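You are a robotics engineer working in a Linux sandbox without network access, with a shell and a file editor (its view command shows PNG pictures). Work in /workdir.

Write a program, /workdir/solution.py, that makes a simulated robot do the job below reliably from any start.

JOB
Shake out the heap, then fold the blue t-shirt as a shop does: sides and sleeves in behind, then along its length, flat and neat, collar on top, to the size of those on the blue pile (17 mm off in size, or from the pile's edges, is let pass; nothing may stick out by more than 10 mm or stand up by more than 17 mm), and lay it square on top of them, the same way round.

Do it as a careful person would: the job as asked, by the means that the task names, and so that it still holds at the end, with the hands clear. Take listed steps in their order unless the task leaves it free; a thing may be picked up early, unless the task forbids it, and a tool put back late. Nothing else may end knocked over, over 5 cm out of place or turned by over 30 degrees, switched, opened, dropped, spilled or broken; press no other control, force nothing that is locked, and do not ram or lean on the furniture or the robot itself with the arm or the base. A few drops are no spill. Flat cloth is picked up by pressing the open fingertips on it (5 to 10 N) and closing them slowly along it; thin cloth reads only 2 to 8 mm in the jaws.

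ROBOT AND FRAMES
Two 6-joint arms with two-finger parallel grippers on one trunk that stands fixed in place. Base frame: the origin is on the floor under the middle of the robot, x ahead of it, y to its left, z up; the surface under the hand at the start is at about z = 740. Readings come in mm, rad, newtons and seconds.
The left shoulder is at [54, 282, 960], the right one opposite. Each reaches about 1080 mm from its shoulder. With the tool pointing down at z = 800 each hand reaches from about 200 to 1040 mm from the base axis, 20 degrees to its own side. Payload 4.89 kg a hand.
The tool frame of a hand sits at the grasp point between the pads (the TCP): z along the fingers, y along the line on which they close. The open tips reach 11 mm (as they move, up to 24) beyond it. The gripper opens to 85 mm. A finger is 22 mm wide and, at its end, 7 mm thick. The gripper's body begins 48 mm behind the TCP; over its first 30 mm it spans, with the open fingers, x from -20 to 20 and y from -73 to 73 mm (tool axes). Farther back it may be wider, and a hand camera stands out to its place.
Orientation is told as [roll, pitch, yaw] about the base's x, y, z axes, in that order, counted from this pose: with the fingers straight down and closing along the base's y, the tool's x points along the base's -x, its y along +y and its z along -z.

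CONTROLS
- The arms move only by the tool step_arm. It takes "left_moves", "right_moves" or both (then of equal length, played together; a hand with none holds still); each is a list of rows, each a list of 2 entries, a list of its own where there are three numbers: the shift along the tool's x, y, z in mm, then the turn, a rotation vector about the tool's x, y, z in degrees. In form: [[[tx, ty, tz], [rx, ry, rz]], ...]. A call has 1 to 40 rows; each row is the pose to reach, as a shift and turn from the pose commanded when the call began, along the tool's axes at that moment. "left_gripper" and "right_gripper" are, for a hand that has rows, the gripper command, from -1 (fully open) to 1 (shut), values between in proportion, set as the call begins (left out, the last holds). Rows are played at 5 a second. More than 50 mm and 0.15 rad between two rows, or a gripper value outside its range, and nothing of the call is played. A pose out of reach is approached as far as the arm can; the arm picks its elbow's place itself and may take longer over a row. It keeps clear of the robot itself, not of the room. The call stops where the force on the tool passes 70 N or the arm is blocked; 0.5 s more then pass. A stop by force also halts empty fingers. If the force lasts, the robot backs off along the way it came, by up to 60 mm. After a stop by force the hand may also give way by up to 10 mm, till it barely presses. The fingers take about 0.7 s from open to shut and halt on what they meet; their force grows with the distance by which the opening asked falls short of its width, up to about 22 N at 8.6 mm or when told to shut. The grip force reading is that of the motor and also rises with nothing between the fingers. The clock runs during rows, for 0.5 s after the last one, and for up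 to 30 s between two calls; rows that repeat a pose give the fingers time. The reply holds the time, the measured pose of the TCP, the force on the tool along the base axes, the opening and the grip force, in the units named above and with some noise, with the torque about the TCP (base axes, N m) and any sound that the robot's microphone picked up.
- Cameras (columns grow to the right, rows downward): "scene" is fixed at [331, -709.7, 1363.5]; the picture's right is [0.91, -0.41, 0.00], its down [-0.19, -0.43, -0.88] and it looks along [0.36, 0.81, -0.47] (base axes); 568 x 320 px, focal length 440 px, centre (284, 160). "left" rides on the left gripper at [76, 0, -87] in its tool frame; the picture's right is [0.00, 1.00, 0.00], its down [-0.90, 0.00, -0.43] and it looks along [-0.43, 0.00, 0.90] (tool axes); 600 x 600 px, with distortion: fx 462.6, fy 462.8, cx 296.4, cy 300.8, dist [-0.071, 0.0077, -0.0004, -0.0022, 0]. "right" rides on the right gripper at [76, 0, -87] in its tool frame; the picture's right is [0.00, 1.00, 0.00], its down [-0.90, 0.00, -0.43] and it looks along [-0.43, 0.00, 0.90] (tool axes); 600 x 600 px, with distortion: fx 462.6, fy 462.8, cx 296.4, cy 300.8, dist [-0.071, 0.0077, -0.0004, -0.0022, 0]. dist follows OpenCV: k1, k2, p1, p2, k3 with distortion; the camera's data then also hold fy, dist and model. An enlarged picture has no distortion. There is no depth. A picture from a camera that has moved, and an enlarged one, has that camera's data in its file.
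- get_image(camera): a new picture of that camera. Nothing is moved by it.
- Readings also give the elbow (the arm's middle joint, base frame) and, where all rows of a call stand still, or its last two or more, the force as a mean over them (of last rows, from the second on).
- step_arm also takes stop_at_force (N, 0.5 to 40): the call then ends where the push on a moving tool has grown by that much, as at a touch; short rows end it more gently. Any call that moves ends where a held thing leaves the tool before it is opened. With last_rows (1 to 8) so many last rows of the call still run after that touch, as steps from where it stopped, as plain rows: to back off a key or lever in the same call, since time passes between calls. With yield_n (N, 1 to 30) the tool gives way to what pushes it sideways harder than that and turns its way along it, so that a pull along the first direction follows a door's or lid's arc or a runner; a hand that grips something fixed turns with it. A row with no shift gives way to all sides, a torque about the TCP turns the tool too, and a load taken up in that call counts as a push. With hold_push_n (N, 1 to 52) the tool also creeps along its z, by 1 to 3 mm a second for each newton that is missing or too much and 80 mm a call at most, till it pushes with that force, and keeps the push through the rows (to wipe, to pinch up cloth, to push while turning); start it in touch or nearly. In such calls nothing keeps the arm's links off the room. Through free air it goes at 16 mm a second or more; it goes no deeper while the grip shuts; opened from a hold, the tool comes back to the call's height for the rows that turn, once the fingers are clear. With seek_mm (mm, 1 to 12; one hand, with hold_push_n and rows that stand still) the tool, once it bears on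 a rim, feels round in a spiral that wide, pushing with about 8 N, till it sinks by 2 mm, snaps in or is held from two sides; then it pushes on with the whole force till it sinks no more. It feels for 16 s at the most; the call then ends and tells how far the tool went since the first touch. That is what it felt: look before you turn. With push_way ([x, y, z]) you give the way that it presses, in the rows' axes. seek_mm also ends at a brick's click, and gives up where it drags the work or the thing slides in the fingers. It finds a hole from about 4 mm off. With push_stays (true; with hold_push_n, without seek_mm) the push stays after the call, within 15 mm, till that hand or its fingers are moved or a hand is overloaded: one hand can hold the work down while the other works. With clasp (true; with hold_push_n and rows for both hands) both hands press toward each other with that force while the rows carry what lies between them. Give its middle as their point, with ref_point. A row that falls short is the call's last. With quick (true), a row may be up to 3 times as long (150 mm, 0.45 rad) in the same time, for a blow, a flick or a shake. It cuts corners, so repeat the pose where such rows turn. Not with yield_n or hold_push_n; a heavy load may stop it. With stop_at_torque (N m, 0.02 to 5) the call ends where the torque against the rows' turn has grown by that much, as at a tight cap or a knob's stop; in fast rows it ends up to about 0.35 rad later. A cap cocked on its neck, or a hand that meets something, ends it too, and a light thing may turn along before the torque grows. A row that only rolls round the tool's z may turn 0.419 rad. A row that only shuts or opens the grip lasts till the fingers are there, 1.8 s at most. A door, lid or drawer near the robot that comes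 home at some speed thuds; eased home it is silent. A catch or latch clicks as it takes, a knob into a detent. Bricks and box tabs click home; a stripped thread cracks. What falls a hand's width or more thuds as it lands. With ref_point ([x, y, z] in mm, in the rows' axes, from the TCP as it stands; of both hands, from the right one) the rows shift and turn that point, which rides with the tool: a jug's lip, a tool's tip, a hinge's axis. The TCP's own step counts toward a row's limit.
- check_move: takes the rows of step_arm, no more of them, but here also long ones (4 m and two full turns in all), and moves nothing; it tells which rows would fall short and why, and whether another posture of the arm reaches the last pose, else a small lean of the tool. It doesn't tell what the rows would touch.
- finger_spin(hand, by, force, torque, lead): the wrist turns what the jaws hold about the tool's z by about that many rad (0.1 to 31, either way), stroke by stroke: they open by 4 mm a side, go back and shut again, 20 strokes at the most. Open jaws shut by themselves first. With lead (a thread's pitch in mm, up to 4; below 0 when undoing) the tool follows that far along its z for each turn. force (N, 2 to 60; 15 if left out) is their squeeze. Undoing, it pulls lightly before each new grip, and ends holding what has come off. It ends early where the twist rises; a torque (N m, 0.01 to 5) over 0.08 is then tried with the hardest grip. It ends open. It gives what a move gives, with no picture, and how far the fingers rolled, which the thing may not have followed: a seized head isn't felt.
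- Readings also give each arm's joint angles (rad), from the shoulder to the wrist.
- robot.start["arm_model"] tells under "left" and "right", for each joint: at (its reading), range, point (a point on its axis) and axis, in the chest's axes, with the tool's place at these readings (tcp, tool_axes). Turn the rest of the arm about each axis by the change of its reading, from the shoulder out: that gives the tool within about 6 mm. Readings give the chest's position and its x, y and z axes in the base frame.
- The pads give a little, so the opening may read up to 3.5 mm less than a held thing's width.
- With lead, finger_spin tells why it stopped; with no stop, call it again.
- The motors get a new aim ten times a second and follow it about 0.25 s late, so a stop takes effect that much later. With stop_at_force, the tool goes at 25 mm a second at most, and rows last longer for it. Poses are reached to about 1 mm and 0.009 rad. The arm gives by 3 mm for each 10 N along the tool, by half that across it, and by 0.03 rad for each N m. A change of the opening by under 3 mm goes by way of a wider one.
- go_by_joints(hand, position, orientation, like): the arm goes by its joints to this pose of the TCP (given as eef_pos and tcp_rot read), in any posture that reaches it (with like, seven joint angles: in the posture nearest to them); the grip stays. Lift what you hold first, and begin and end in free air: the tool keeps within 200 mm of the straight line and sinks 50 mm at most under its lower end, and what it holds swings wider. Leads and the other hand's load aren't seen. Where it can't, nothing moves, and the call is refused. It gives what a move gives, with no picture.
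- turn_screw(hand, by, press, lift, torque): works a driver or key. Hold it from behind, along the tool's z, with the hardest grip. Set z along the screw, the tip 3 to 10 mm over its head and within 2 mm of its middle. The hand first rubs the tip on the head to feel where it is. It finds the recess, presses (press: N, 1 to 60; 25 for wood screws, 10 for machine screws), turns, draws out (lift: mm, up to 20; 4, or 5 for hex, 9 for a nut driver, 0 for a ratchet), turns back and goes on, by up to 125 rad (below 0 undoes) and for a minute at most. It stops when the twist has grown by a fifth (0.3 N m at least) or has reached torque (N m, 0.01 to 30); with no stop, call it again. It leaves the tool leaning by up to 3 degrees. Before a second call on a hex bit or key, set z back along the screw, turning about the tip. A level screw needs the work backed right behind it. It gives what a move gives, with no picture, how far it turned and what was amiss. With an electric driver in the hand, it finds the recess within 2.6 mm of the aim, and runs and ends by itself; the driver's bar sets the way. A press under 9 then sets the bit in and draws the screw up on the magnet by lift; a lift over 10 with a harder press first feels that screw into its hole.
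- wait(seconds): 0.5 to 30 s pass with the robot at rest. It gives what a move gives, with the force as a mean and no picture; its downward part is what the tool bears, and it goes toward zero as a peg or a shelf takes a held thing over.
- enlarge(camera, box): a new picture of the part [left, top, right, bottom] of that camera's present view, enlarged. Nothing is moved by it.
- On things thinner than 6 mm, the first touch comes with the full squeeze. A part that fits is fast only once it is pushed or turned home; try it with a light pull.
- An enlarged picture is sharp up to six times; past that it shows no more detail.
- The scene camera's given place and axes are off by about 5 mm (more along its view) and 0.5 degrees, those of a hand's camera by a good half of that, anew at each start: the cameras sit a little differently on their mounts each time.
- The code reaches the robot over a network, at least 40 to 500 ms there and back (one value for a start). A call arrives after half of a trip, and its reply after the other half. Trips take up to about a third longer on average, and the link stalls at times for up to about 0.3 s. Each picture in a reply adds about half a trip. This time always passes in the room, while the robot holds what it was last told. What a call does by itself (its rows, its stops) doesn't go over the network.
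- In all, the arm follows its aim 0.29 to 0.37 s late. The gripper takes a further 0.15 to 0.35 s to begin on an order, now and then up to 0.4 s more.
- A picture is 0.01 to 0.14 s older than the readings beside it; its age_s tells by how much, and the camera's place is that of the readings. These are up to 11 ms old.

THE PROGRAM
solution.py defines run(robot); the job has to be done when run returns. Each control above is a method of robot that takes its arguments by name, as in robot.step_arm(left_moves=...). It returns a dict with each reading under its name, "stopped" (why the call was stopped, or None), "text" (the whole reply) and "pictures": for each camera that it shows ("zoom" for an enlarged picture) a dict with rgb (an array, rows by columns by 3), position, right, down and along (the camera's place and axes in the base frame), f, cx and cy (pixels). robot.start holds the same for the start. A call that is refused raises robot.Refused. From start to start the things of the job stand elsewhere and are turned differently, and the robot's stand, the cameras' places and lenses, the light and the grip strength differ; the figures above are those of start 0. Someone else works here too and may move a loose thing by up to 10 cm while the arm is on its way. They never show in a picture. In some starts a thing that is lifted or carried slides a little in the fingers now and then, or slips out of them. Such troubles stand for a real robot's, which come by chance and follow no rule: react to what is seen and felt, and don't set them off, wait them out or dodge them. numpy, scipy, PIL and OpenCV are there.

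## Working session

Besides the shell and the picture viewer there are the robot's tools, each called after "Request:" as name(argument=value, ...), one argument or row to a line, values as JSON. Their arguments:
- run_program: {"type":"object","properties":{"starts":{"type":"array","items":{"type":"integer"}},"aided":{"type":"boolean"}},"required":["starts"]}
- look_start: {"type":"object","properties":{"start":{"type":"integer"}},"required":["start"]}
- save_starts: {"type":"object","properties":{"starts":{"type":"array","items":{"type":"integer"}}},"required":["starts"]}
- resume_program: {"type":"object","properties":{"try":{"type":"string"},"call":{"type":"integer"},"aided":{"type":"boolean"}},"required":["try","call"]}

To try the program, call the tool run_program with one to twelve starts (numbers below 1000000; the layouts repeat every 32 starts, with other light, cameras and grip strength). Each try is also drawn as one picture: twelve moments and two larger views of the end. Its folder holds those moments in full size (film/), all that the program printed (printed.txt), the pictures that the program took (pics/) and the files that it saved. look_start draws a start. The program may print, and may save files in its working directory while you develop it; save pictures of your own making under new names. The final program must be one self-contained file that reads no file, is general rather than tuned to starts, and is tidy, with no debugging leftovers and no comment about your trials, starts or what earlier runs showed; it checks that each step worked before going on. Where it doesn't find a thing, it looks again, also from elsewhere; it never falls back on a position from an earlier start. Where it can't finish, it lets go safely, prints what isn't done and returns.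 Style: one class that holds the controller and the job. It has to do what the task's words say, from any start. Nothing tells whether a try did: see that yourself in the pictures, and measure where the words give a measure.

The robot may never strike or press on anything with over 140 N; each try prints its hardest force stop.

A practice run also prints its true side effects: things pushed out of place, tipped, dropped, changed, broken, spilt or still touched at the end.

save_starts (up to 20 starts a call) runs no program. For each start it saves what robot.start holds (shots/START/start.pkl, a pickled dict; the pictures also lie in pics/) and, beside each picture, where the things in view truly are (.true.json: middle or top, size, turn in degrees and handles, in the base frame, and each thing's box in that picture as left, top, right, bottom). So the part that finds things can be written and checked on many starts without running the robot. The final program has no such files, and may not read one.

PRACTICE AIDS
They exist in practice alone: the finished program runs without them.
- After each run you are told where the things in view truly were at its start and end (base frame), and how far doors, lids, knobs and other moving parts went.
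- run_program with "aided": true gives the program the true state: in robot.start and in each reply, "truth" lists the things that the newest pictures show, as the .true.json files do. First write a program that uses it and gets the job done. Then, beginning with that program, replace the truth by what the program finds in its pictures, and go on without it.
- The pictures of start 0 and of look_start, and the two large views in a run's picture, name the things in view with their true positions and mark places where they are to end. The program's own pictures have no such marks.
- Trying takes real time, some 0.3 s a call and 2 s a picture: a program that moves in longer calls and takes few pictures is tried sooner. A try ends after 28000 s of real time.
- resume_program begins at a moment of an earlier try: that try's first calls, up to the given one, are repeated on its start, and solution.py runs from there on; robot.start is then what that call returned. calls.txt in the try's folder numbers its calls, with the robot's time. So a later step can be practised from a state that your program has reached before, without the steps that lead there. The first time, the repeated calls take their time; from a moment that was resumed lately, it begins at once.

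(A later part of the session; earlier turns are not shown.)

```bash
cd /workdir; sed -n 1,420p dev/main.py
```

```text
"""Shake out a t-shirt, fold it as a shop does and lay it on the pile.

Lengths are in mm, angles in rad. A hand's pose is [x, y, z, yaw, lean x, lean y]: the place of
the fingertips, the turn about the vertical, and the way and angle by which the tips point off it.
A frame is (origin, axis) on the table; the shirt's runs from the middle of the hem to the neck.
"""
import cv2
import numpy as np
from scipy.spatial import cKDTree
from scipy.spatial.transform import Rotation

HANDS = ("left", "right")
SIDE = {"left": 1.0, "right": -1.0}
DOWN = np.diag([-1.0, 1.0, -1.0])
UP = np.array([0.0, 0.0, 1.0, 0.0, 0.0, 0.0])
TIP = 24.0
TABLE = 740.0
MAP_ORIGIN, MAP_SHAPE = np.array([100.0, -1100.0]), (1000, 1900)

LENGTH, HALF_BODY = 425.0, 161.0
BODY = [(0, 0), (0, HALF_BODY), (235, HALF_BODY)]
SLEEVE = [(250, HALF_BODY), (238, 182), (310, 238), (368, 180), (381, HALF_BODY)]
YOKE = [(394, 130), (LENGTH, 56), (415, 28), (413, 0)]
PACKET_LENGTH, PACKET_WIDTH = 221.0, 181.0
PILE_HEIGHT = 41.0
LOGO_TO_MIDDLE = 19.0


def vec(*values):
    return np.array(values, float)


def unit(v):
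    return np.asarray(v, float) / max(np.linalg.norm(v), 1e-9)


def heading(angle):
    return vec(np.cos(angle), np.sin(angle))


def bearing(v):
    return float(np.arctan2(v[1], v[0]))


def wrap(angle):
    return (angle + np.pi) % (2 * np.pi) - np.pi


def normal(v):
    return vec(-v[1], v[0])


def to_table(frame, points):
    return frame[0] + np.asarray(points, float) @ np.array([frame[1], normal(frame[1])])


def to_frame(frame, points):
    return (points - frame[0]) @ np.array([frame[1], normal(frame[1])]).T


def mirrored(half):
    return np.vstack([np.array(half, float), np.array(half, float)[::-1] * (1, -1)])


def dotted(corners, gap=8.0):
    corners = np.array(corners, float)
    return np.vstack([np.linspace(a, b, int(np.linalg.norm(b - a) / gap) + 1, endpoint=False)
                      for a, b in zip(corners, corners[1:])] + [corners[-1:]])


def disc(radius):
    return cv2.getStructuringElement(cv2.MORPH_ELLIPSE, (2 * radius + 1, 2 * radius + 1))


def cells(points):
    return np.round(np.asarray(points) - MAP_ORIGIN).astype(np.int32)


def sample(grid, points):
    index = np.clip(cells(points), 0, np.array(MAP_SHAPE) - 1)
    return grid[index[..., 0], index[..., 1]]


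def region(points):
    return cv2.fillPoly(np.zeros(MAP_SHAPE, np.uint8), [np.ascontiguousarray(cells(points)[:, ::-1])], 1) > 0


def outlines(mask, least):
    mask = cv2.morphologyEx(mask.astype(np.uint8), cv2.MORPH_OPEN, disc(1))
    found = sorted(cv2.findContours(mask, cv2.RETR_EXTERNAL, cv2.CHAIN_APPROX_NONE)[0], key=cv2.contourArea)
    return [c[:, 0, ::-1] + MAP_ORIGIN for c in found[::-1] if cv2.contourArea(c) > least]


def pose(xy, height, yaw=0.0, lean=(0.0, 0.0)):
    return vec(xy[0], xy[1], TABLE + height, yaw, lean[0], lean[1])


def shifted(q, xy=(0.0, 0.0), height=0.0):
    return q + vec(xy[0], xy[1], height, 0, 0, 0)


def axes(q):
    return (Rotation.from_rotvec([q[5], -q[4], 0]) * Rotation.from_rotvec([0, 0, q[3]])).as_matrix() @ DOWN


def tcp(q):
    return q[:3] - TIP * axes(q)[:, 2]


class ShirtFolder:
    def __init__(self, robot):
        self.robot = robot
        self.state = robot.start
        self.base = {h: vec(*robot.start["chest position"]) + robot.start["arm_model"][h]["point"][0]
                     if "arm_model" in robot.start else vec(60, 420 * SIDE[h], 960) for h in HANDS}
        self.aim = {h: self.measured(h) for h in HANDS}
        self.random = np.random.default_rng(0)
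        self.wood = self.pile = self.room = None
        self.spots = {}
        self.seen_at = None

    # ---------------------------------------------------------------- arms

    def measured(self, hand):
        frame = Rotation.from_euler("xyz", self.state[hand + "_tcp_rot"]).as_matrix() @ DOWN
        z = frame[:, 2]
        lean = unit(z[:2]) * np.arccos(np.clip(-z[2], -1, 1))
        upright = Rotation.from_rotvec([-lean[1], lean[0], 0]).as_matrix() @ frame
        joints = self.state[hand + "_joint angles"]
        about = SIDE[hand] * (joints[6] - joints[0])
        yaw = about + wrap(bearing(-upright[:2, 0]) - about)
        return vec(*(vec(*self.state[hand + "_eef_pos"]) + TIP * z), yaw, *lean)

    def azimuth(self, hand, xy):
        """Direction of the arm's plane when its wrist is over that point."""
        d = vec(*xy[:2]) - self.base[hand][:2]
        return bearing(d) + SIDE[hand] * np.arcsin(min(1.0, 134 / np.linalg.norm(d)))

    def stretch(self, hand, q):
        """Distance from shoulder to wrist in this pose; the arm is straight at 817."""
        z = axes(q)[:, 2]
        wrist = q[:3] - (242 + TIP) * z
        out = heading(self.azimuth(hand, wrist))
        wrist = wrist - self.base[hand] - 100 * unit(np.cross(z, vec(*normal(out), 0)))
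        return float(np.hypot(wrist[:2] @ out, wrist[2]))

    def reachable(self, hand, q, way=None, limit=785, most=1.2):
        """The pose, leaned outward (along way) as far as the reach calls for."""
        radial = unit(q[:2] - self.base[hand][:2])
        way = radial if way is None else way * np.sign(way @ radial)
        q = q.copy()
        while self.stretch(hand, q) > limit and np.linalg.norm(q[4:]) < most:
            q[4:] += 0.02 * way
        return q

    def play(self, paths, grip=None, **options):
        """Plays rows of poses; False where the arms did not get through."""
        for first in range(0, len(next(iter(paths.values()))), 40):
            call = dict(options)
            for hand, path in paths.items():
                origin, frame = tcp(self.aim[hand]), axes(self.aim[hand])
                call[hand + "_moves"] = [[(frame.T @ (tcp(q) - origin)).tolist(),
                                          Rotation.from_matrix(frame.T @ axes(q)).as_rotvec(degrees=True).tolist()]
                                         for q in path[first:first + 40]]
                if grip is not None:
                    call[hand + "_gripper"] = float(np.clip(1 - grip / 42.5, -1, 1))
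            self.state = self.robot.step_arm(**call)
            goal = {h: path[first:first + 40][-1].copy() for h, path in paths.items()}
            pressing = "hold_push_n" in options
            short = not pressing and any(np.linalg.norm(goal[h][:3] - self.measured(h)[:3]) > 15 for h in paths)
            short = short or bool(self.state["stopped"])
            for hand in paths:
                self.aim[hand] = self.measured(hand) if short or pressing or "measured one" in self.state["text"] else goal[hand]
            self.heard(short)  #DBG
            if short:
                return False
        return True

    def between(self, ways, step):
        """Rows from the present aims through the waypoints, for all hands in step."""
        paths = {h: [self.aim[h]] for h in ways}
        for i, pace in enumerate(np.broadcast_to(step, len(next(iter(ways.values()))))):
            legs = {h: (paths[h][-1], ways[h][i]) for h in ways}
            rows = max(max(np.linalg.norm(tcp(b) - tcp(a)) / pace, (abs(b[3] - a[3]) + np.linalg.norm(b[4:] - a[4:])) / 0.14)
                       for a, b in legs.values())
            for hand, (a, b) in legs.items():
                paths[hand] += list(np.linspace(a, b, max(1, int(np.ceil(rows - 1e-6))) + 1)[1:])
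        return {h: path[1:] for h, path in paths.items()}

    def move(self, stages, step=46.0, grip=None, rest=0, **options):
        """stages: one {hand: pose} after the other."""
        paths = self.between({h: [stage[h] for stage in stages] for h in stages[0]}, step)
        paths = self.between({h: [self.reachable(h, q, limit=803) for q in path] for h, path in paths.items()}, 48.0)
        return self.play({h: path + path[-1:] * rest for h, path in paths.items()}, grip, **options)

    def stay(self, hands, rows, grip=None, **options):
        return self.play({h: [self.aim[h]] * rows for h in hands}, grip, **options)

    def offset(self, hands, xy=(0.0, 0.0), height=0.0):
        return {h: shifted(self.aim[h], xy, height) for h in hands}

    def holding(self, hands=HANDS):
        return [h for h in hands if 0.8 < self.state[h + "_grip_width"] < 25]

    def parked(self, hand):
        return pose((430, 500 * SIDE[hand]), 400)

    def grasp_pose(self, hand, xy, closing, prefer, height=0.0, lean=(0.0, 0.0)):
        """Fingertips on that point, closing along that line, with the camera clear of the table."""
        closing = unit(closing)
        options = []
        for turns in range(-3, 3):
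            q = self.reachable(hand, pose(xy, height, bearing(closing) + np.pi * (turns + 0.5), lean), normal(closing), 795, 0.8)
            q[2] += 11 * np.sin(np.linalg.norm(q[4:]))
            camera_height = q[2] - TABLE + (axes(q) @ vec(100, 0, -99))[2]
            if abs(q[3] - self.azimuth(hand, xy)) < 2.8 and self.stretch(hand, q) < 803:
                options.append((abs(q[3] - prefer) + 10 * (camera_height < 45), q))
        return min(options, key=lambda option: option[0])[1] if options else None

    def nearest_hand(self, *points):
        return min(HANDS, key=lambda h: max(np.linalg.norm(p - self.base[h][:2]) for p in points))

    # ---------------------------------------------------------------- eyes

    @staticmethod
    def project(pic, points):
        d = points - np.float32(pic["position"])
        depth = np.maximum(d @ np.float32(pic["along"]), 1e-3)
        x, y = d @ np.float32(pic["right"]) / depth, d @ np.float32(pic["down"]) / depth
        k1, k2, p1, p2, _ = map(float, pic.get("dist", np.zeros(5)))
        r2 = np.minimum(x * x + y * y, 1.5)
        gain = 1 + k1 * r2 + k2 * r2 * r2
        u = x * gain + 2 * p1 * x * y + p2 * (r2 + 2 * x * x)
        v = y * gain + p1 * (r2 + 2 * y * y) + 2 * p2 * x * y
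        return np.float32(pic["cx"] + pic["f"] * u), np.float32(pic["cy"] + pic.get("fy", pic["f"]) * v)

    def top_view(self, pic, height, fingers_open=True):
        """The picture on the plane at that height, a millimetre a cell; black where it shows nothing."""
        x, y = np.indices(MAP_SHAPE, np.float32) + np.float32(MAP_ORIGIN)[:, None, None]
        u, v = self.project(pic, np.stack([x, y, np.full_like(x, TABLE + height)], -1))
        clear = np.ones(pic["rgb"].shape[:2], np.uint8)
        finger = np.array([(0, 460), (84, 366), (150, 366), (162, 440), (125, 600), (0, 600)])
        cv2.fillPoly(clear, [finger, finger * (-1, 1) + (596, 0)], 0)
        clear[350:] *= fingers_open
        clear[[0, -1]] = clear[:, [0, -1]] = 0
        return cv2.remap(np.maximum(pic["rgb"], 1), u, v, cv2.INTER_LINEAR) * cv2.remap(clear, u, v, cv2.INTER_NEAREST)[..., None]

    @staticmethod
    def is_blue(view):
        r, g, b = np.moveaxis(view.astype(np.float32), -1, 0)
        return (b > 1.15 * r + 3) & (b > 1.04 * g)

    @staticmethod
    def tint(view):
        r, g, b = np.moveaxis(np.log(cv2.blur(view, (3, 3)).astype(np.float32) + 4), -1, 0)
        return np.stack([r - g, g - b], -1)

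    def is_wood(self, view):
        redder, yellower = np.moveaxis(self.tint(view) - self.wood, -1, 0)
        return (np.abs(redder + yellower) < 0.42) & (np.abs(redder - yellower) < 0.17) & (view[..., 0] > 0)

    def is_print(self, view, inside):
        """The white of the print, within a stretch of blue cloth."""
        red = view[..., 0].astype(np.float32)
        inside = cv2.erode(inside.astype(np.uint8), disc(5)) > 0
        return inside & (red > 1.45 * np.median(red[inside]) + 35) if inside.any() else inside

    def view_pose(self, hand, xy, distance):
        """Camera over the point; from aslant where the arm does not reach so far."""
        ray, lean = vec(-0.23, 0, 0.973), vec(-0.23, 0)
        for _ in range(60):
            q = pose(xy, 0, 0, lean)
            q[:3] -= axes(q) @ (distance * ray + vec(76, 0, -87 - TIP))
            if self.stretch(hand, q) < 785:
                break
            lean = lean + 0.02 * unit(vec(*xy) - self.base[hand][:2])
        return q

    def picture(self, hand):
        return self.robot.get_image(camera=hand)["pictures"][hand]

    def look(self, xy, distance, hand=None):
        hand = hand or self.nearest_hand(vec(*xy) - (0, 150))
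        goal = {h: self.view_pose(h, xy, distance) if h == hand else self.parked(h) for h in HANDS}
        if not self.move([goal], grip=85, rest=1):
            self.move([self.offset(HANDS, height=40), {h: self.parked(h) for h in HANDS}, goal], grip=85, rest=1)
        return self.picture(hand)

    def pile_in(self, view):
        """Frames (middle, toward the collar) of the folded, printed shirts in a top view."""
        found = []
        for outline in outlines(self.is_blue(view), 20000):
            white = cv2.morphologyEx(self.is_print(view, region(outline)).astype(np.uint8), cv2.MORPH_CLOSE, disc(1))
            points = np.argwhere(white) + MAP_ORIGIN
            if len(points) < 3000:
                continue
            ring = disc(27).astype(np.float32) - 0.6 * np.pad(disc(27) * 0, 0)
            cover = cv2.filter2D(white.astype(np.float32), -1, ring / ring.sum())
            logo = vec(*np.unravel_index(cover.argmax(), MAP_SHAPE)) + MAP_ORIGIN
            for _ in range(3):
                logo = points[np.linalg.norm(points - logo, axis=1) < 30].mean(0)
            reach = np.linalg.norm(points - logo, axis=1)
            words = points[(reach > 31) & (reach < 95)]
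            if len(words) < 1500:
                continue
            across = np.linalg.eigh(np.cov(words.T))[1][:, 0]
            axis = across * np.sign(across @ (logo - words.mean(0)))
            frame = (logo + LOGO_TO_MIDDLE * axis, axis)
            rim = dotted(mirrored([(-135, 0), (-135, 115), (135, 115), (135, 0)]))
            if sample(self.is_blue(view), to_table(frame, rim)).mean() < 0.45:
                found.append(frame)
        return found

    def pile_cover(self, pic, height, margin):
        """What the pile hides of the plane at that height."""
        corners = to_table(self.pile, mirrored([(-112 - margin, 93 + margin), (122 + margin, 93 + margin)]))
        eye = vec(*pic["position"])
        cast = eye[:2] + (corners - eye[:2]) * (eye[2] - TABLE - height) / (eye[2] - TABLE - PILE_HEIGHT)
        return region(cv2.convexHull(np.float32(np.vstack([corners, cast])))[:, 0])

    def survey(self, spots=((490, 250), (490, -400))):
        """Finds the pile, the shirt and the free part of the table."""
        self.move([{h: self.view_pose(h, xy, 720) for h, xy in zip(HANDS, spots)}], grip=85, rest=1)
        pics = [self.picture(h) for h in HANDS]
        piles = [(np.linalg.norm(frame[0] - pic["position"][:2]), frame)
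                 for pic in pics for frame in self.pile_in(self.top_view(pic, PILE_HEIGHT - 3))]
        if not piles:
            return False
        self.pile = min(piles, key=lambda pile: pile[0])[1]
        views = [self.top_view(pic, 4) for pic in pics]
        around = to_table(self.pile, dotted(mirrored([(-140, 0), (-140, 135), (160, 135), (160, 0)]), 3))
        self.wood = np.median(np.vstack([sample(self.tint(view), around)[sample(view[..., 0], around) > 0] for view in views]), 0)
        free, cloth = np.zeros(MAP_SHAPE, bool), np.zeros(MAP_SHAPE, bool)
        for pic, view in zip(pics, views):
            blue = self.is_blue(view) & ~self.pile_cover(pic, 4, 8)
            free |= self.is_wood(view) | blue
            cloth |= blue
        free = cv2.morphologyEx(cv2.morphologyEx(free.astype(np.uint8), cv2.MORPH_CLOSE, disc(3)), cv2.MORPH_OPEN, disc(12))
        free[region(to_table(self.pile, mirrored([(-112, 95), (122, 95)])))] = 0
        parts = cv2.connectedComponents(free)[1]
        free = np.uint8(parts == np.bincount(parts[parts > 0]).argmax())
        self.room = cv2.distanceTransform(free, cv2.DIST_L2, 5) - cv2.distanceTransform(1 - free, cv2.DIST_L2, 5)
        shirts = [o for o in outlines(cloth, 4000) if sample(self.room, o).max() > -60]
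        self.seen_at = shirts[0].mean(0) if shirts else None
        self.plan()
        self.show_survey(views, free)  #DBG
        return True

    def find_shirt(self, distance=650, height=4):
        """Top view and outline of the whole shirt."""
        for attempt in range(6):
            if self.seen_at is None:
                self.find_pile()
                continue
            pic = self.look(self.seen_at, distance)
            view = self.top_view(pic, height)
            on_pile = sample(view, to_table(self.pile, dotted(mirrored([(-85, 0), (-85, 70), (75, 70), (75, 0)]))))
            if self.is_wood(on_pile[None]).mean() > 0.15 and attempt < 3:
                self.find_pile()
                continue
            found = [o for o in outlines(self.is_blue(view) & ~self.pile_cover(pic, height, 6), 6000) if sample(self.room, o).max() > -60]
            if not found:
                self.seen_at = None
                continue
            outline = found[0]
            unseen = cv2.dilate(np.uint8(view[..., 0] == 0), disc(3))
            self.seen_at = (outline.min(0) + outline.max(0)) / 2
            self.show_view(view, outline)  #DBG
            if sample(unseen, outline).sum() < 15 or attempt > 2:
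                return view, outline
            distance = min(distance + 90, 760)
        raise RuntimeError("the shirt is not to be seen on the table")

    def find_pile(self):
        for spots in (((490, 250), (490, -400)), ((560, 450), (560, -100)), ((640, 50), (600, -600))):
            if self.survey(spots):
                return
        raise RuntimeError("the blue pile is not to be seen")

    # ---------------------------------------------------------------- where to lay the shirt

    def best_frame(self, shape, holds, about):
        """The frame in which the shape lies clear of all things and the hands reach their holds (u, v, reach)."""
        origins = np.argwhere(self.room[::8, ::8] > -12) * 8 + MAP_ORIGIN
        best = (-np.inf, None)
        for angle in np.radians(np.arange(-36, 37, 3)):
            turned = (vec(0, 0), heading(about + angle))
            clear = sample(self.room, origins[:, None] + to_table(turned, dotted(shape, 30))).min(1)
            score = 3 * np.minimum(clear, 10) + 0.3 * np.minimum(clear, 35) - 12 * abs(angle)
            for u, v, reach in holds:
                ends = sorted(to_table(turned, [(u, v), (u, -v)]), key=lambda p: -p[1])
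                for hand, end in zip(HANDS, ends):
                    far = np.linalg.norm(origins + end - self.base[hand][:2], axis=1)
                    score -= (np.maximum(far - reach, 0) / 45) ** 2 + (np.maximum(280 - far, 0) / 15) ** 2
            if score.max() > best[0]:
                best = (score.max(), (origins[score.argmax()], turned[1]))
        return best[1]

    def plan(self):
        shirt = mirrored([(-22, 0), (-22, HALF_BODY)] + SLEEVE + [(405, 90), (405, 0)])
        holds = [(0, 147, 880), (-20, 160, 760), (380, 160, 880), (5, 70, 880), (395, 70, 880)]
        self.spots = {"collar near": self.best_frame(shirt, holds, np.pi),
                      "collar far": self.best_frame(shirt, holds, 0.0),
                      "open": self.best_frame(mirrored([(0, 0), (0, 190), (260, 245), (385, 245), (385, 0)]),
                                              [(0, 230, 760), (350, 230, 880)], 0.0)}

    # ---------------------------------------------------------------- the shirt's shape

    @staticmethod
    def settle(tree, frame, model):
        """Moves the frame till the model's points lie on the outline; gives their distances too."""
        for within in np.geomspace(40, 6, 25):
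            points = to_table(frame, model)
            gaps, index = tree.query(points)
            weight = 1 / (1 + (gaps / within) ** 2) ** 2
            here, there = np.average(points, 0, weight), np.average(tree.data[index], 0, weight)
            a, b = points - here, tree.data[index] - there
            angle = np.arctan2(weight @ (a[:, 0] * b[:, 1] - a[:, 1] * b[:, 0]), weight @ (a * b).sum(1))
            frame = (to_table((there, heading(angle)), frame[0] - here), heading(bearing(frame[1]) + angle))
        return frame, tree.query(to_table(frame, model))[0]
```

```bash
cd /workdir; sed -n 420,815p dev/main.py; cat dev/debug.py dev/m1.py
```

```text
        return frame, tree.query(to_table(frame, model))[0]

    def recognise(self, outline):
        """("flat", frame) for a shirt lying open, ("hem", frame) if just its hem end does, else (None, None)."""
        tree, inside = cKDTree(outline), region(outline)
        hem_end = dotted(mirrored([(0, 0), (0, HALF_BODY), (110, HALF_BODY)])[[2, 1, 4, 3]])
        sides = np.vstack([dotted(BODY[1:]), dotted(BODY[1:]) * (1, -1)])
        hem, yoke = dotted([(0, -150), (0, 150)]), dotted(mirrored(YOKE))
        corners = cv2.approxPolyDP(np.float32(outline), 9, True)[:, 0].astype(float)
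        flats, hems = [(0, None)], [(0, None)]
        for skip in (1, 2, 3):
            for a, b in zip(corners, np.roll(corners, -skip, 0)):
                if not 150 < np.linalg.norm(b - a) < 350:
                    continue
                axis = normal(unit(b - a))
                axis *= np.sign(axis @ (outline.mean(0) - a))
                cut = to_table((a, axis), dotted([(60, -400), (60, 400)], 2))
                cut = cut[sample(inside, cut)]
                if len(cut) < 130:
                    continue
                frame, gaps = self.settle(tree, (cut.mean(0) - 60 * axis, axis), hem_end)
                hems.append(((gaps < 9).mean(), frame))
                frame, gaps = self.settle(tree, frame, np.vstack([sides, hem, yoke]))
                flats.append((min((gaps[:len(sides)] < 10).mean(), (gaps[-len(yoke):] < 14).mean() + 0.15,
                                  (gaps[len(sides):-len(yoke)] < 35).mean()), frame))
        flat, hem = max(flats, key=lambda f: f[0]), max(hems, key=lambda f: f[0])
        self.note("fit", flat[0], hem[0])  #DBG
        return ("flat", flat[1]) if flat[0] > 0.75 else ("hem", hem[1]) if hem[0] > 0.78 else (None, None)

    @staticmethod
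    def edge(outline, frame, v, upper, band=8):
        """How far along the frame the outline begins (or, if upper, ends) on the line at v."""
        u, side = to_frame(frame, outline).T
        u = u[np.abs(side - v) < band]
        if not len(u):
            return np.nan
        return np.median(u[u > u.max() - band * 2]) if upper else np.median(u[u < u.min() + band * 2])

    def flaws(self, outline, frame):
        """Share of the poorer sleeve that does not lie open, and by how much the hem is out of line."""
        inside = region(outline)
        sleeves = [inside[region(to_table(frame, np.array(SLEEVE) * (1, side)))].mean() for side in (1, -1)]
        hem = [self.edge(outline, frame, v, False) for v in range(-145, 146, 29)]
        self.note("sleeves", *sleeves, "hem", np.round(hem))  #DBG
        return 1 - min(sleeves), np.nan_to_num(np.abs(hem), nan=99).max()

    @staticmethod
    def tips(outline):
        """Corners that stick out: (place to pinch, way into the cloth, sharpness)."""
        inside = np.argwhere(region(outline)[::2, ::2]) * 2 + MAP_ORIGIN
        points = outline[::3]
        near = cKDTree(inside).query_ball_point(points, 32)
        sharp = 0.5 - np.array([len(n) for n in near]) * 4 / (np.pi * 32 ** 2)
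        found = []
        for i in np.argsort(-sharp):
            if sharp[i] > 0.08 and all(np.linalg.norm(points[i] - tip[0]) > 45 for tip in found):
                inward = unit(inside[near[i]].mean(0) - points[i])
                found.append((points[i] + 14 * inward, inward, sharp[i]))
        return found

    # ---------------------------------------------------------------- handling cloth

    def still_there(self, hand, view):
        """Whether what lies under the hovering hand is as it was in that top view."""
        now = self.top_view(self.picture(hand), 4, fingers_open=False)
        near = region(self.aim[hand][:2] + [50 * heading(a) for a in np.arange(0, 6.2, 0.4)])
        changed = self.is_blue(view) & self.is_wood(now)
        self.note("changed", hand, changed[near].mean(), (self.is_blue(now) & self.is_wood(view))[near].mean())  #DBG
        return changed[near].mean() < 0.16 and (self.is_blue(now) & self.is_wood(view))[near].mean() < 0.35

    def pinch(self, targets, view, opening=36.0):
        """Presses the open fingertips on the cloth and shuts them; lets go again unless every hand holds."""
        if any(q is None for q in targets.values()):
            return False
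        hands = list(targets)
        above = {h: shifted(targets[h], height=130) if h in targets else self.parked(h) for h in HANDS}
        if not self.move([above], grip=opening, rest=1) or not all(self.still_there(h, view) for h in hands):
            return False
        if self.move([{h: shifted(q, height=z) for h, q in targets.items()} for z in (30, 4)], step=[46, 16]):
            for _ in range(4):
                self.stay(hands, 2, hold_push_n=6)
                if all(self.state[h + "_ft_force"][2] > 2.5 for h in hands):
                    break
            self.stay(hands, 1, grip=0, hold_push_n=6)
            self.log("pinched")  #DBG
            if len(self.holding(hands)) == len(hands):
                return True
        self.release(hands, opening)
        return False

    def release(self, hands, opening=36.0):
        self.stay(hands, 1, grip=opening)
        self.move([self.offset(hands, height=30), self.offset(hands, height=100)], step=[20, 46])

    def carry(self, stages, **options):
        """A move with cloth in the jaws; False if it was cut short or the cloth was lost."""
        return self.move(stages, grip=0, **options) and len(self.holding(stages[0])) == len(stages[0])

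    def shake(self, hands):
        low, high = self.offset(hands, height=-45), self.offset(hands, height=20)
        rows = {h: [high[h], low[h], high[h], low[h], self.aim[h], self.aim[h]] for h in hands}
        return self.play(rows, 0, quick=True) and len(self.holding(hands)) == len(hands)

    def abreast(self, middle, way, half, height, lean=0.0):
        """Both hands side by side across that way, the jaws closing along it."""
        across = normal(way) * np.sign(way[0])
        poses = {}
        for hand in HANDS:
            xy, yaw = middle + SIDE[hand] * half * across, bearing(across) - np.pi / 2
            yaw = min((yaw + turn for turn in (-np.pi / 2, np.pi / 2)),
                      key=lambda a: abs(a - self.aim[hand][3]) + 10 * (abs(a - self.azimuth(hand, xy)) > 2.9))
            poses[hand] = self.reachable(hand, pose(xy, height, yaw, -SIDE[hand] * lean * across))
        return poses

    def span(self):
        return float(np.linalg.norm(self.aim["left"][:2] - self.aim["right"][:2]))

    def hoist(self, hands, middle, height):
        """Lifts the cloth off the table, moving in over its middle so that it is not dragged."""
        inward = middle - np.mean([self.aim[h][:2] for h in hands], 0)
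        return [{h: self.reachable(h, q) for h, q in self.offset(hands, inward * share, height * rise).items()}
                for share, rise in ((0.35, 0.35), (0.9, 0.85))]

    def drape(self, end, way, hang):
        """Lays the cloth that hangs from both hands flat behind them, the hands ending at end."""
        half = self.span() / 2
        stages = [self.abreast(end - way * (hang + 35), way, half, hang + 8)]
        for share, slack in ((0.05, 22), (0.3, 28), (0.6, 26), (0.88, 14)):
            stages.append(self.abreast(end - way * (hang * (1 - share) - slack + 10), way, half, hang * (1 - share) + slack - 15))
        if not self.carry(stages + [self.abreast(end, way, half, 10)], step=[46, 30, 40, 46, 46, 25]):
            return False
        self.log("laid")  #DBG
        self.release(HANDS)
        self.seen_at = end - way * hang / 2
        return True

    def put_down(self):
        """Lays whatever the hands still hold in a line over the free table, and opens them."""
        frame = self.spots["open"]
        held = self.holding()
        self.log("put down")  #DBG
        self.seen_at = to_table(frame, (190, 0))
        if len(held) == 2:
            half = self.span() / 2
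            self.move([self.abreast(to_table(frame, (u, 0)), frame[1], half, z) for u, z in ((100, 300), (330, 15))], grip=0)
        elif held:
            hand, other = held[0], HANDS[held[0] == "left"]
            start, end = to_table(frame, [(200, -SIDE[hand] * 190), (200, SIDE[hand] * 215)])
            yaw = self.aim[hand][3]
            top = self.reachable(hand, shifted(self.aim[hand], height=TABLE + 540 - self.aim[hand][2]))
            self.move([{other: shifted(self.aim[other], height=60)}], grip=50)
            aside = shifted(self.parked(other), (0, 200 * SIDE[other]))
            self.move([{hand: top, other: aside}])
            self.carry([{hand: self.reachable(hand, pose(start, 540, yaw))}])
            self.shake([hand])
            self.carry([{hand: self.reachable(hand, q)} for q in (pose(start, 490, yaw), pose(end, 25, yaw))])
        self.release(held or HANDS, 50)

    # ---------------------------------------------------------------- shaking out

    def open_by_tips(self, view, outline, vary):
        """Takes two far corners, draws the cloth taut between them, shakes it and lays it down."""
        tips, pairs = self.tips(outline), []
        for a in tips:
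            for b in tips:
                gap = a[0] - b[0]
                if np.linalg.norm(gap) > 160 and gap[1] > 0.45 * np.linalg.norm(gap):
                    pairs.append((min(gap[1], 300) + 500 * (a[2] + b[2]) + vary * self.random.uniform(0, 150), a, b))
        for _, a, b in sorted(pairs, key=lambda pair: -pair[0]):
            outward = bearing(a[0] - b[0]) - np.pi / 2
            targets = {h: self.grasp_pose(h, tip[0], normal(tip[1]), outward - SIDE[h] * np.pi / 2) for h, tip in zip(HANDS, (a, b))}
            if all(q is not None for q in targets.values()):
                break
        else:
            return self.open_by_one_tip(view, outline)
        if not self.pinch(targets, view, 40):
            return
        frame = self.spots["open"]
        middle, way = to_table(frame, (60, 0)), frame[1]
        half = max(80.0, self.span() / 2 - 20)
        done = self.carry(self.hoist(HANDS, outline.mean(0), 520) + [self.abreast(middle, way, half, 520)])
        for _ in range(2):
            if done:
                self.carry([self.abreast(middle, way, 260, 520)], stop_at_force=3)
                self.log("taut")  #DBG
                done = self.carry([self.abreast(middle, way, max(80.0, self.span() / 2 - 12), 520)]) and self.shake(HANDS)
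        if not (done and self.drape(to_table(frame, (355, 0)), way, 335)):
            self.put_down()

    def open_by_one_tip(self, view, outline):
        """Takes one corner, shakes the cloth out from it and lays it in a line."""
        for place, inward, _ in sorted(self.tips(outline), key=lambda tip: -tip[2] - self.random.uniform(0, 0.15)):
            hand = self.nearest_hand(place, to_table(self.spots["open"], (200, 0)))
            target = self.grasp_pose(hand, place, normal(inward), 0.0)
            if target is not None:
                if self.pinch({hand: target}, view, 40):
                    self.carry(self.hoist([hand], outline.mean(0), 540))
                    self.put_down()
                return
        raise RuntimeError("the shirt lies out of reach")

    def open_by_edge(self, view, outline, frame, places, spot, end, hang):
        """Takes two places of one edge of the shirt, shakes it and lays it anew in the spot."""
        points = sorted(to_table(frame, places), key=lambda p: -p[1])
        across = unit(points[0] - points[1])
        targets = {h: self.grasp_pose(h, p, normal(across), bearing(across) - np.pi / 2 - SIDE[h] * np.pi / 2) for h, p in zip(HANDS, points)}
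        if across[1] < 0.35 or any(q is None for q in targets.values()):
            return False
        if self.pinch(targets, view):
            way = spot[1] * np.sign(end - LENGTH / 2)
            end = to_table(spot, (end, 0))
            top = self.abreast(end - way * (hang + 10), way, self.span() / 2 - 2, hang + 60)
            if not (self.carry(self.hoist(HANDS, outline.mean(0), hang + 60) + [top]) and self.shake(HANDS) and self.drape(end, way, hang)):
                self.put_down()
        return True

    def shoulder(self, outline, frame, side):
        """Where to pinch the shoulder: as far out as its seam lies open."""
        for v in range(self.shoulder_v, 100, -10):
            u = self.edge(outline, frame, side * v, True)
            if u > np.interp(v, (56, 130, 161, 180, 238), (425, 394, 381, 368, 310)) - 22:
                return u - 6, side * v
        return 385, side * 110

    def shake_out(self):
        """Spreads the shirt face down with its sleeves open; gives its view, outline and frame."""
        steps = []
        for _ in range(24):
            view, outline = self.find_shirt(650 if steps else 450)
            state, frame = self.recognise(outline)
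            step = None
            if state == "flat":
                face_up = self.is_print(view, region(outline)).sum() > 800
                sleeve, hem = self.flaws(outline, frame)
                patience = steps.count("shoulders")
                clear = sample(self.room, to_table(frame, mirrored(BODY + SLEEVE))).min() > -12
                if not face_up and clear and sleeve < 0.15 + 0.05 * patience and hem < 12 + 2 * patience and abs(frame[1][0]) > 0.7:
                    return view, outline, frame
                spot = self.spots["collar far" if (frame[1][0] > 0) != face_up else "collar near"]
                places = [self.shoulder(outline, frame, side) for side in (1, -1)]
                level = np.mean([u for u, _ in places])
                if self.open_by_edge(view, outline, frame, places, spot, level, level - 6):
                    step = "shoulders"
            if state and not step and steps[-2:] != ["hem", "hem"]:
                places = [(self.edge(outline, frame, v, False) + 6, v) for v in (145, -145)]
                if np.isfinite(places).all() and self.open_by_edge(view, outline, frame, places, self.spots["collar near"], 6, LENGTH - 12):
                    step = "hem"
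            if not step:
                step = "one tip" if steps[-3:] == ["tips"] * 3 else "tips"
                if step == "tips":
                    self.open_by_tips(view, outline, vary=bool(steps))
                else:
                    self.open_by_one_tip(view, outline)
            steps.append(step)
            self.log("step " + step)  #DBG
        raise RuntimeError("the shirt would not lie flat")

    # ---------------------------------------------------------------- folding

    @staticmethod
    def side_line(outline, frame, side, last=340):
        """v of that side's edge at the hem and at the shoulder."""
        u, v = to_frame(frame, outline).T
        keep = (u > 25) & (u < last) & (side * v > 40)
        return np.polyval(np.polyfit(u[keep], v[keep], 1), (0, 380))

    def fold_side(self, view, outline, frame, side, line):
        """Carries that sleeve's cuff over the fold line at v = line."""
        local = to_frame(frame, outline) * (1, side)
        local = local[(local[:, 0] > 255) & (local[:, 0] < 345)]
        u, v = local[local[:, 1].argmax()] + (-6, -16)
        start, end = to_table(frame, [(u, side * v), (u, 2 * line + side * (14 - v))])
        hand = self.nearest_hand(start, end)
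        target = self.grasp_pose(hand, start, end - start, 0.0)
        if not self.pinch({hand: target}, view):
            return False
        rise = 0.35 * np.linalg.norm(end - start)
        arc = [{hand: self.reachable(hand, pose(start + (end - start) * share, rise * up + low, target[3]))}
               for share, up, low in ((0.12, 0.5, 2), (0.4, 1, 4), (0.6, 1, 6), (0.88, 0.45, 14), (1, 0, 14))]
        done = self.carry(arc, step=30, rest=1)
        self.release([hand], 30)
        return done

    def fold_sides(self, view, outline, frame):
        """Folds both sides and sleeves in; gives the strip's view, outline and frame."""
        if not self.fold_side(view, outline, frame, 1, PACKET_WIDTH / 2):
            return None
        view, outline = self.find_shirt(600, 6)
        first = self.side_line(outline, frame, 1)
        self.note("first side", first)  #DBG
        if not self.fold_side(view, outline, frame, -1, first.mean() - PACKET_WIDTH):
            return None
        view, outline = self.find_shirt(600, 6)
        first, second = (self.side_line(outline, frame, side) for side in (1, -1))
        self.note("sides", first, second, "widths", first - second)  #DBG
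        hem, shoulder = to_table(frame, np.stack([(0, 380), (first + second) / 2], 1))
        return view, outline, (hem, unit(shoulder - hem))

    def fold_length(self, view, outline, frame):
        """Carries the hem over to the shoulders with both hands."""
        half = PACKET_WIDTH / 2 - 22
        neck = to_frame(frame, outline)[:, 0].max()
        hems = [self.edge(outline, frame, v, False) for v in (half, -half)]
        points = sorted(to_table(frame, [(u + 6, v) for u, v in zip(hems, (half, -half))]), key=lambda p: -p[1])
        way = frame[1]
        across = normal(way) * np.sign(way[0])
        targets = {h: self.grasp_pose(h, p, way, bearing(across) - np.pi / 2 - SIDE[h] * np.pi / 2, 2, -0.15 * SIDE[h] * across)
                   for h, p in zip(HANDS, points)}
        if not self.pinch(targets, view, 32):
            return False
        start = np.mean(hems) + 6
        end = 2 * (neck - PACKET_LENGTH) - np.mean(hems) - 21
        self.note("hem fold", hems, neck, end)  #DBG
        arc = [self.abreast(to_table(frame, (start + (end - start) * share, 0)), way, half, z, 0.15)
               for share, z in ((0.06, 55), (0.3, 145), (0.55, 160), (0.8, 105), (0.96, 45), (1, 24))]
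        done = self.carry(arc, step=30, rest=1)
        self.release(HANDS, 24)
        self.seen_at = to_table(frame, (neck - PACKET_LENGTH / 2, 0))
        return done

    def measure_packet(self, outline, frame):
        """Frame from the middle of the fold, with the packet's length and width."""
        local = to_frame(frame, outline)
        fold = np.median([self.edge(outline, frame, v, False) for v in range(-60, 61, 15)])
        frame = (to_table(frame, (fold, 0)), frame[1])
        first, second = (self.side_line(outline, frame, side, 170) for side in (1, -1))
        near, far = to_table(frame, np.stack([(0, 380), (first + second) / 2], 1))
        frame = (near, unit(far - near))
        local = to_frame(frame, outline)
        return frame, local[:, 0].max(), np.ptp(local[:, 1])

    # ---------------------------------------------------------------- stacking

    def measure_pile(self, hand):
        for _ in range(2):
            piles = self.pile_in(self.top_view(self.look(self.pile[0], 420, hand), PILE_HEIGHT - 3))
            piles = [pile for pile in piles if np.linalg.norm(pile[0] - self.pile[0]) < 40]
            if piles:
                self.pile = piles[0]
                self.note("pile", self.pile[0], np.degrees(bearing(self.pile[1])))  #DBG
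                return
            self.find_pile()
        raise RuntimeError("the blue pile is not to be seen")

    def stack(self, frame):
        """Lifts the packet by its fold and draws it over the pile, so that it turns face up."""
        hand = self.nearest_hand(frame[0], to_table(self.pile, (150, 0)))
        self.measure_pile(hand)
        pic = self.look(to_table(frame, (PACKET_LENGTH / 2, 0)), 420, hand)
        view = self.top_view(pic, 12)
        outline = outlines(self.is_blue(view) & ~self.pile_cover(pic, 12, 6), 6000)[0]
        self.show_view(view, outline)  #DBG
        frame, length, width = self.measure_packet(outline, frame)
        self.note("packet", length, width)  #DBG
        way = -self.pile[1]
        turn = wrap(bearing(way) - bearing(frame[1]))
        choices = []
        for prefer in (-1.6, 1.6):
            q = self.grasp_pose(hand, to_table(frame, (14, 0)), frame[1], prefer + self.azimuth(hand, frame[0]), 10)
            for whole in (-2 * np.pi, 0, 2 * np.pi):
                if q is not None:
                    twist = abs(q[3] + turn + whole - self.azimuth(hand, self.pile[0]))
                    choices.append((max(twist, abs(q[3] - self.azimuth(hand, frame[0]))), q, q[3] + turn + whole))
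        _, target, yaw = min(choices, key=lambda choice: choice[0])
        if not self.pinch({hand: target}, view, 50):
            return False

        def over(u, height, tilt=0.0):
            return {hand: self.reachable(hand, pose(to_table(self.pile, (u, 0)), height, yaw, tilt * way))}

        rise = [{hand: self.reachable(hand, pose(to_table(frame, (u, 0)), z, target[3]))} for u, z in ((40, 80), (125, 185), (180, 290))]
        if not self.carry(rise + [over(160, 290), over(150, 225)], step=35, rest=2):
            return False
        end = 16 - length / 2
        if not self.carry([over(50, 208), over(-15, 165), over(end + 28, 112), over(end, 62)], step=22, rest=1):
            return False
        self.log("on pile")  #DBG
        self.release([hand], 40)
        pic = self.look(self.pile[0], 420, hand)
        self.show_view(self.top_view(pic, PILE_HEIGHT + 14), to_table(self.pile, dotted(mirrored([(-114, 0), (-114, 94), (114, 94), (114, 0)]))))  #DBG
        return True

    # ---------------------------------------------------------------- the job

    def run(self):
        self.find_pile()
        strip = self.fold_sides(*self.shake_out())
        if strip and self.fold_length(*strip):
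            self.stack((to_table(strip[2], (LENGTH - PACKET_LENGTH, 0)), strip[2][1]))
        self.move([{h: self.parked(h) for h in HANDS}], grip=85)


def run(robot):
    ShirtFolder(robot).run()


import sys, time, traceback
sys.stdout = open("log.txt", "w", buffering=1)


class Tap:
    """Passes calls on and keeps the newest truth."""
    def __init__(self, robot):
        self._r = robot; self.start = robot.start; self.Refused = robot.Refused; self.truth = {}; self.calls = 0
        self.keep(robot.start)
    def keep(self, reply):
        for t in reply.get("truth", []) or []:
            self.truth[t["name"] + (str(round(t["centre"][2] / 21)) if t["name"].startswith("folded") else "")] = t
        return reply
    def __getattr__(self, name):
        def call(**k):
            self.calls += 1
            return self.keep(getattr(self._r, name)(**k))
        return call


class Debug(ShirtFolder):
    shoulder_v = 160
    def __init__(self, robot):
        self.t0 = time.time(); self.shots = 0
        super().__init__(Tap(robot))
    def note(self, *a):
        print("   ", *[np.round(x, 2) if isinstance(x, (float, np.floating, np.ndarray, list)) else x for x in a])
    def log(self, tag):
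        s = self.state
        print(f"[{s['time_s']:.0f}s r{time.time() - self.t0:.0f} c{self.robot.calls}] {tag}",
              *[f"{h[0]}:{np.round(self.measured(h)[:3] - [0, 0, TABLE]).astype(int).tolist()} L{np.linalg.norm(self.aim[h][4:]):.2f} F{s[h + '_ft_force']} w{s[h + '_grip_width']} g{s[h + '_finger_force']}" for h in HANDS])
    def heard(self, short):
        if short:
            extra = [l for l in self.state["text"].split("\n") if not l.startswith(("left_", "right_", "chest", "time", "left j", "right j", "stops so"))]
            print("    SHORT c", self.robot.calls, self.state["stopped"], str(extra)[:300] if not self.state["stopped"] else "")
    def shirt(self):
        t = self.robot.truth.get("blue t-shirt")
        if t:
            print("    truth top", t["top_z"] - TABLE, "open", t["lies_open"], "c", t["centre"], "own", np.array(t["own_corners"]).astype(int).tolist(), "neck", t["neck"])
    def show_view(self, view, outline):
        self.shots += 1
        c = cells((outline.min(0) + outline.max(0)) / 2)
        im = cv2.copyMakeBorder(view[..., ::-1], 300, 300, 300, 300, 0)[c[0]:c[0] + 600, c[1]:c[1] + 600].copy()
        if len(outline) < 200:
            for p in cells(outline) - c + 300: im[p[0], p[1]] = (0, 255, 255)
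        cv2.imwrite(f"top{self.shots:02d}.png", im)
        print("    view", self.shots, "c", self.robot.calls, "origin", (c - 300 + MAP_ORIGIN).tolist())
        self.shirt()
    def show_survey(self, views, free):
        im = np.where(views[1] > 0, views[1], views[0])[..., ::-1].copy()
        im[free == 0] //= 2
        shirt = mirrored(BODY + SLEEVE + YOKE)
        for k, col in (("collar near", (0, 255, 255)), ("collar far", (0, 255, 0))):
            cv2.polylines(im, [cells(to_table(self.spots[k], shirt))[:, ::-1].copy()], 1, col, 2)
        cv2.polylines(im, [cells(to_table(self.spots["open"], mirrored([(0, 190), (260, 245), (385, 245)])))[:, ::-1].copy()], 1, (255, 0, 255), 2)
        cv2.polylines(im, [cells(to_table(self.pile, mirrored([(-114, 94), (114, 94), (130, 0)])))[:, ::-1].copy()], 1, (0, 0, 255), 2)
        cv2.imwrite(f"survey{self.shots:02d}.png", im[50:850:2, 200:1800:2])
        self.note("survey pile", self.pile[0], np.degrees(bearing(self.pile[1])), "shirt", self.seen_at, {k: (v[0].tolist(), round(np.degrees(bearing(v[1])))) for k, v in self.spots.items()})
        for k, t in self.robot.truth.items():
            if k.startswith("folded"): self.note("   true", t["centre"], t["yaw"] + 90)


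def run(robot):
    job = Debug(robot)
    try:
        main(job)
    except Exception:
        traceback.print_exc(file=sys.stdout)
    job.log("end")
def main(job):
    job.shoulder_v = (145, 165, 185)[int(job.state["left_eef_pos"][1]) % 3]
    print("shoulder_v", job.shoulder_v)
    log = job.log
    def limited(tag):
        log(tag)
        if tag.startswith("step") and job.state["time_s"] > 230: raise RuntimeError("time")
    job.log = limited
    job.run()
```

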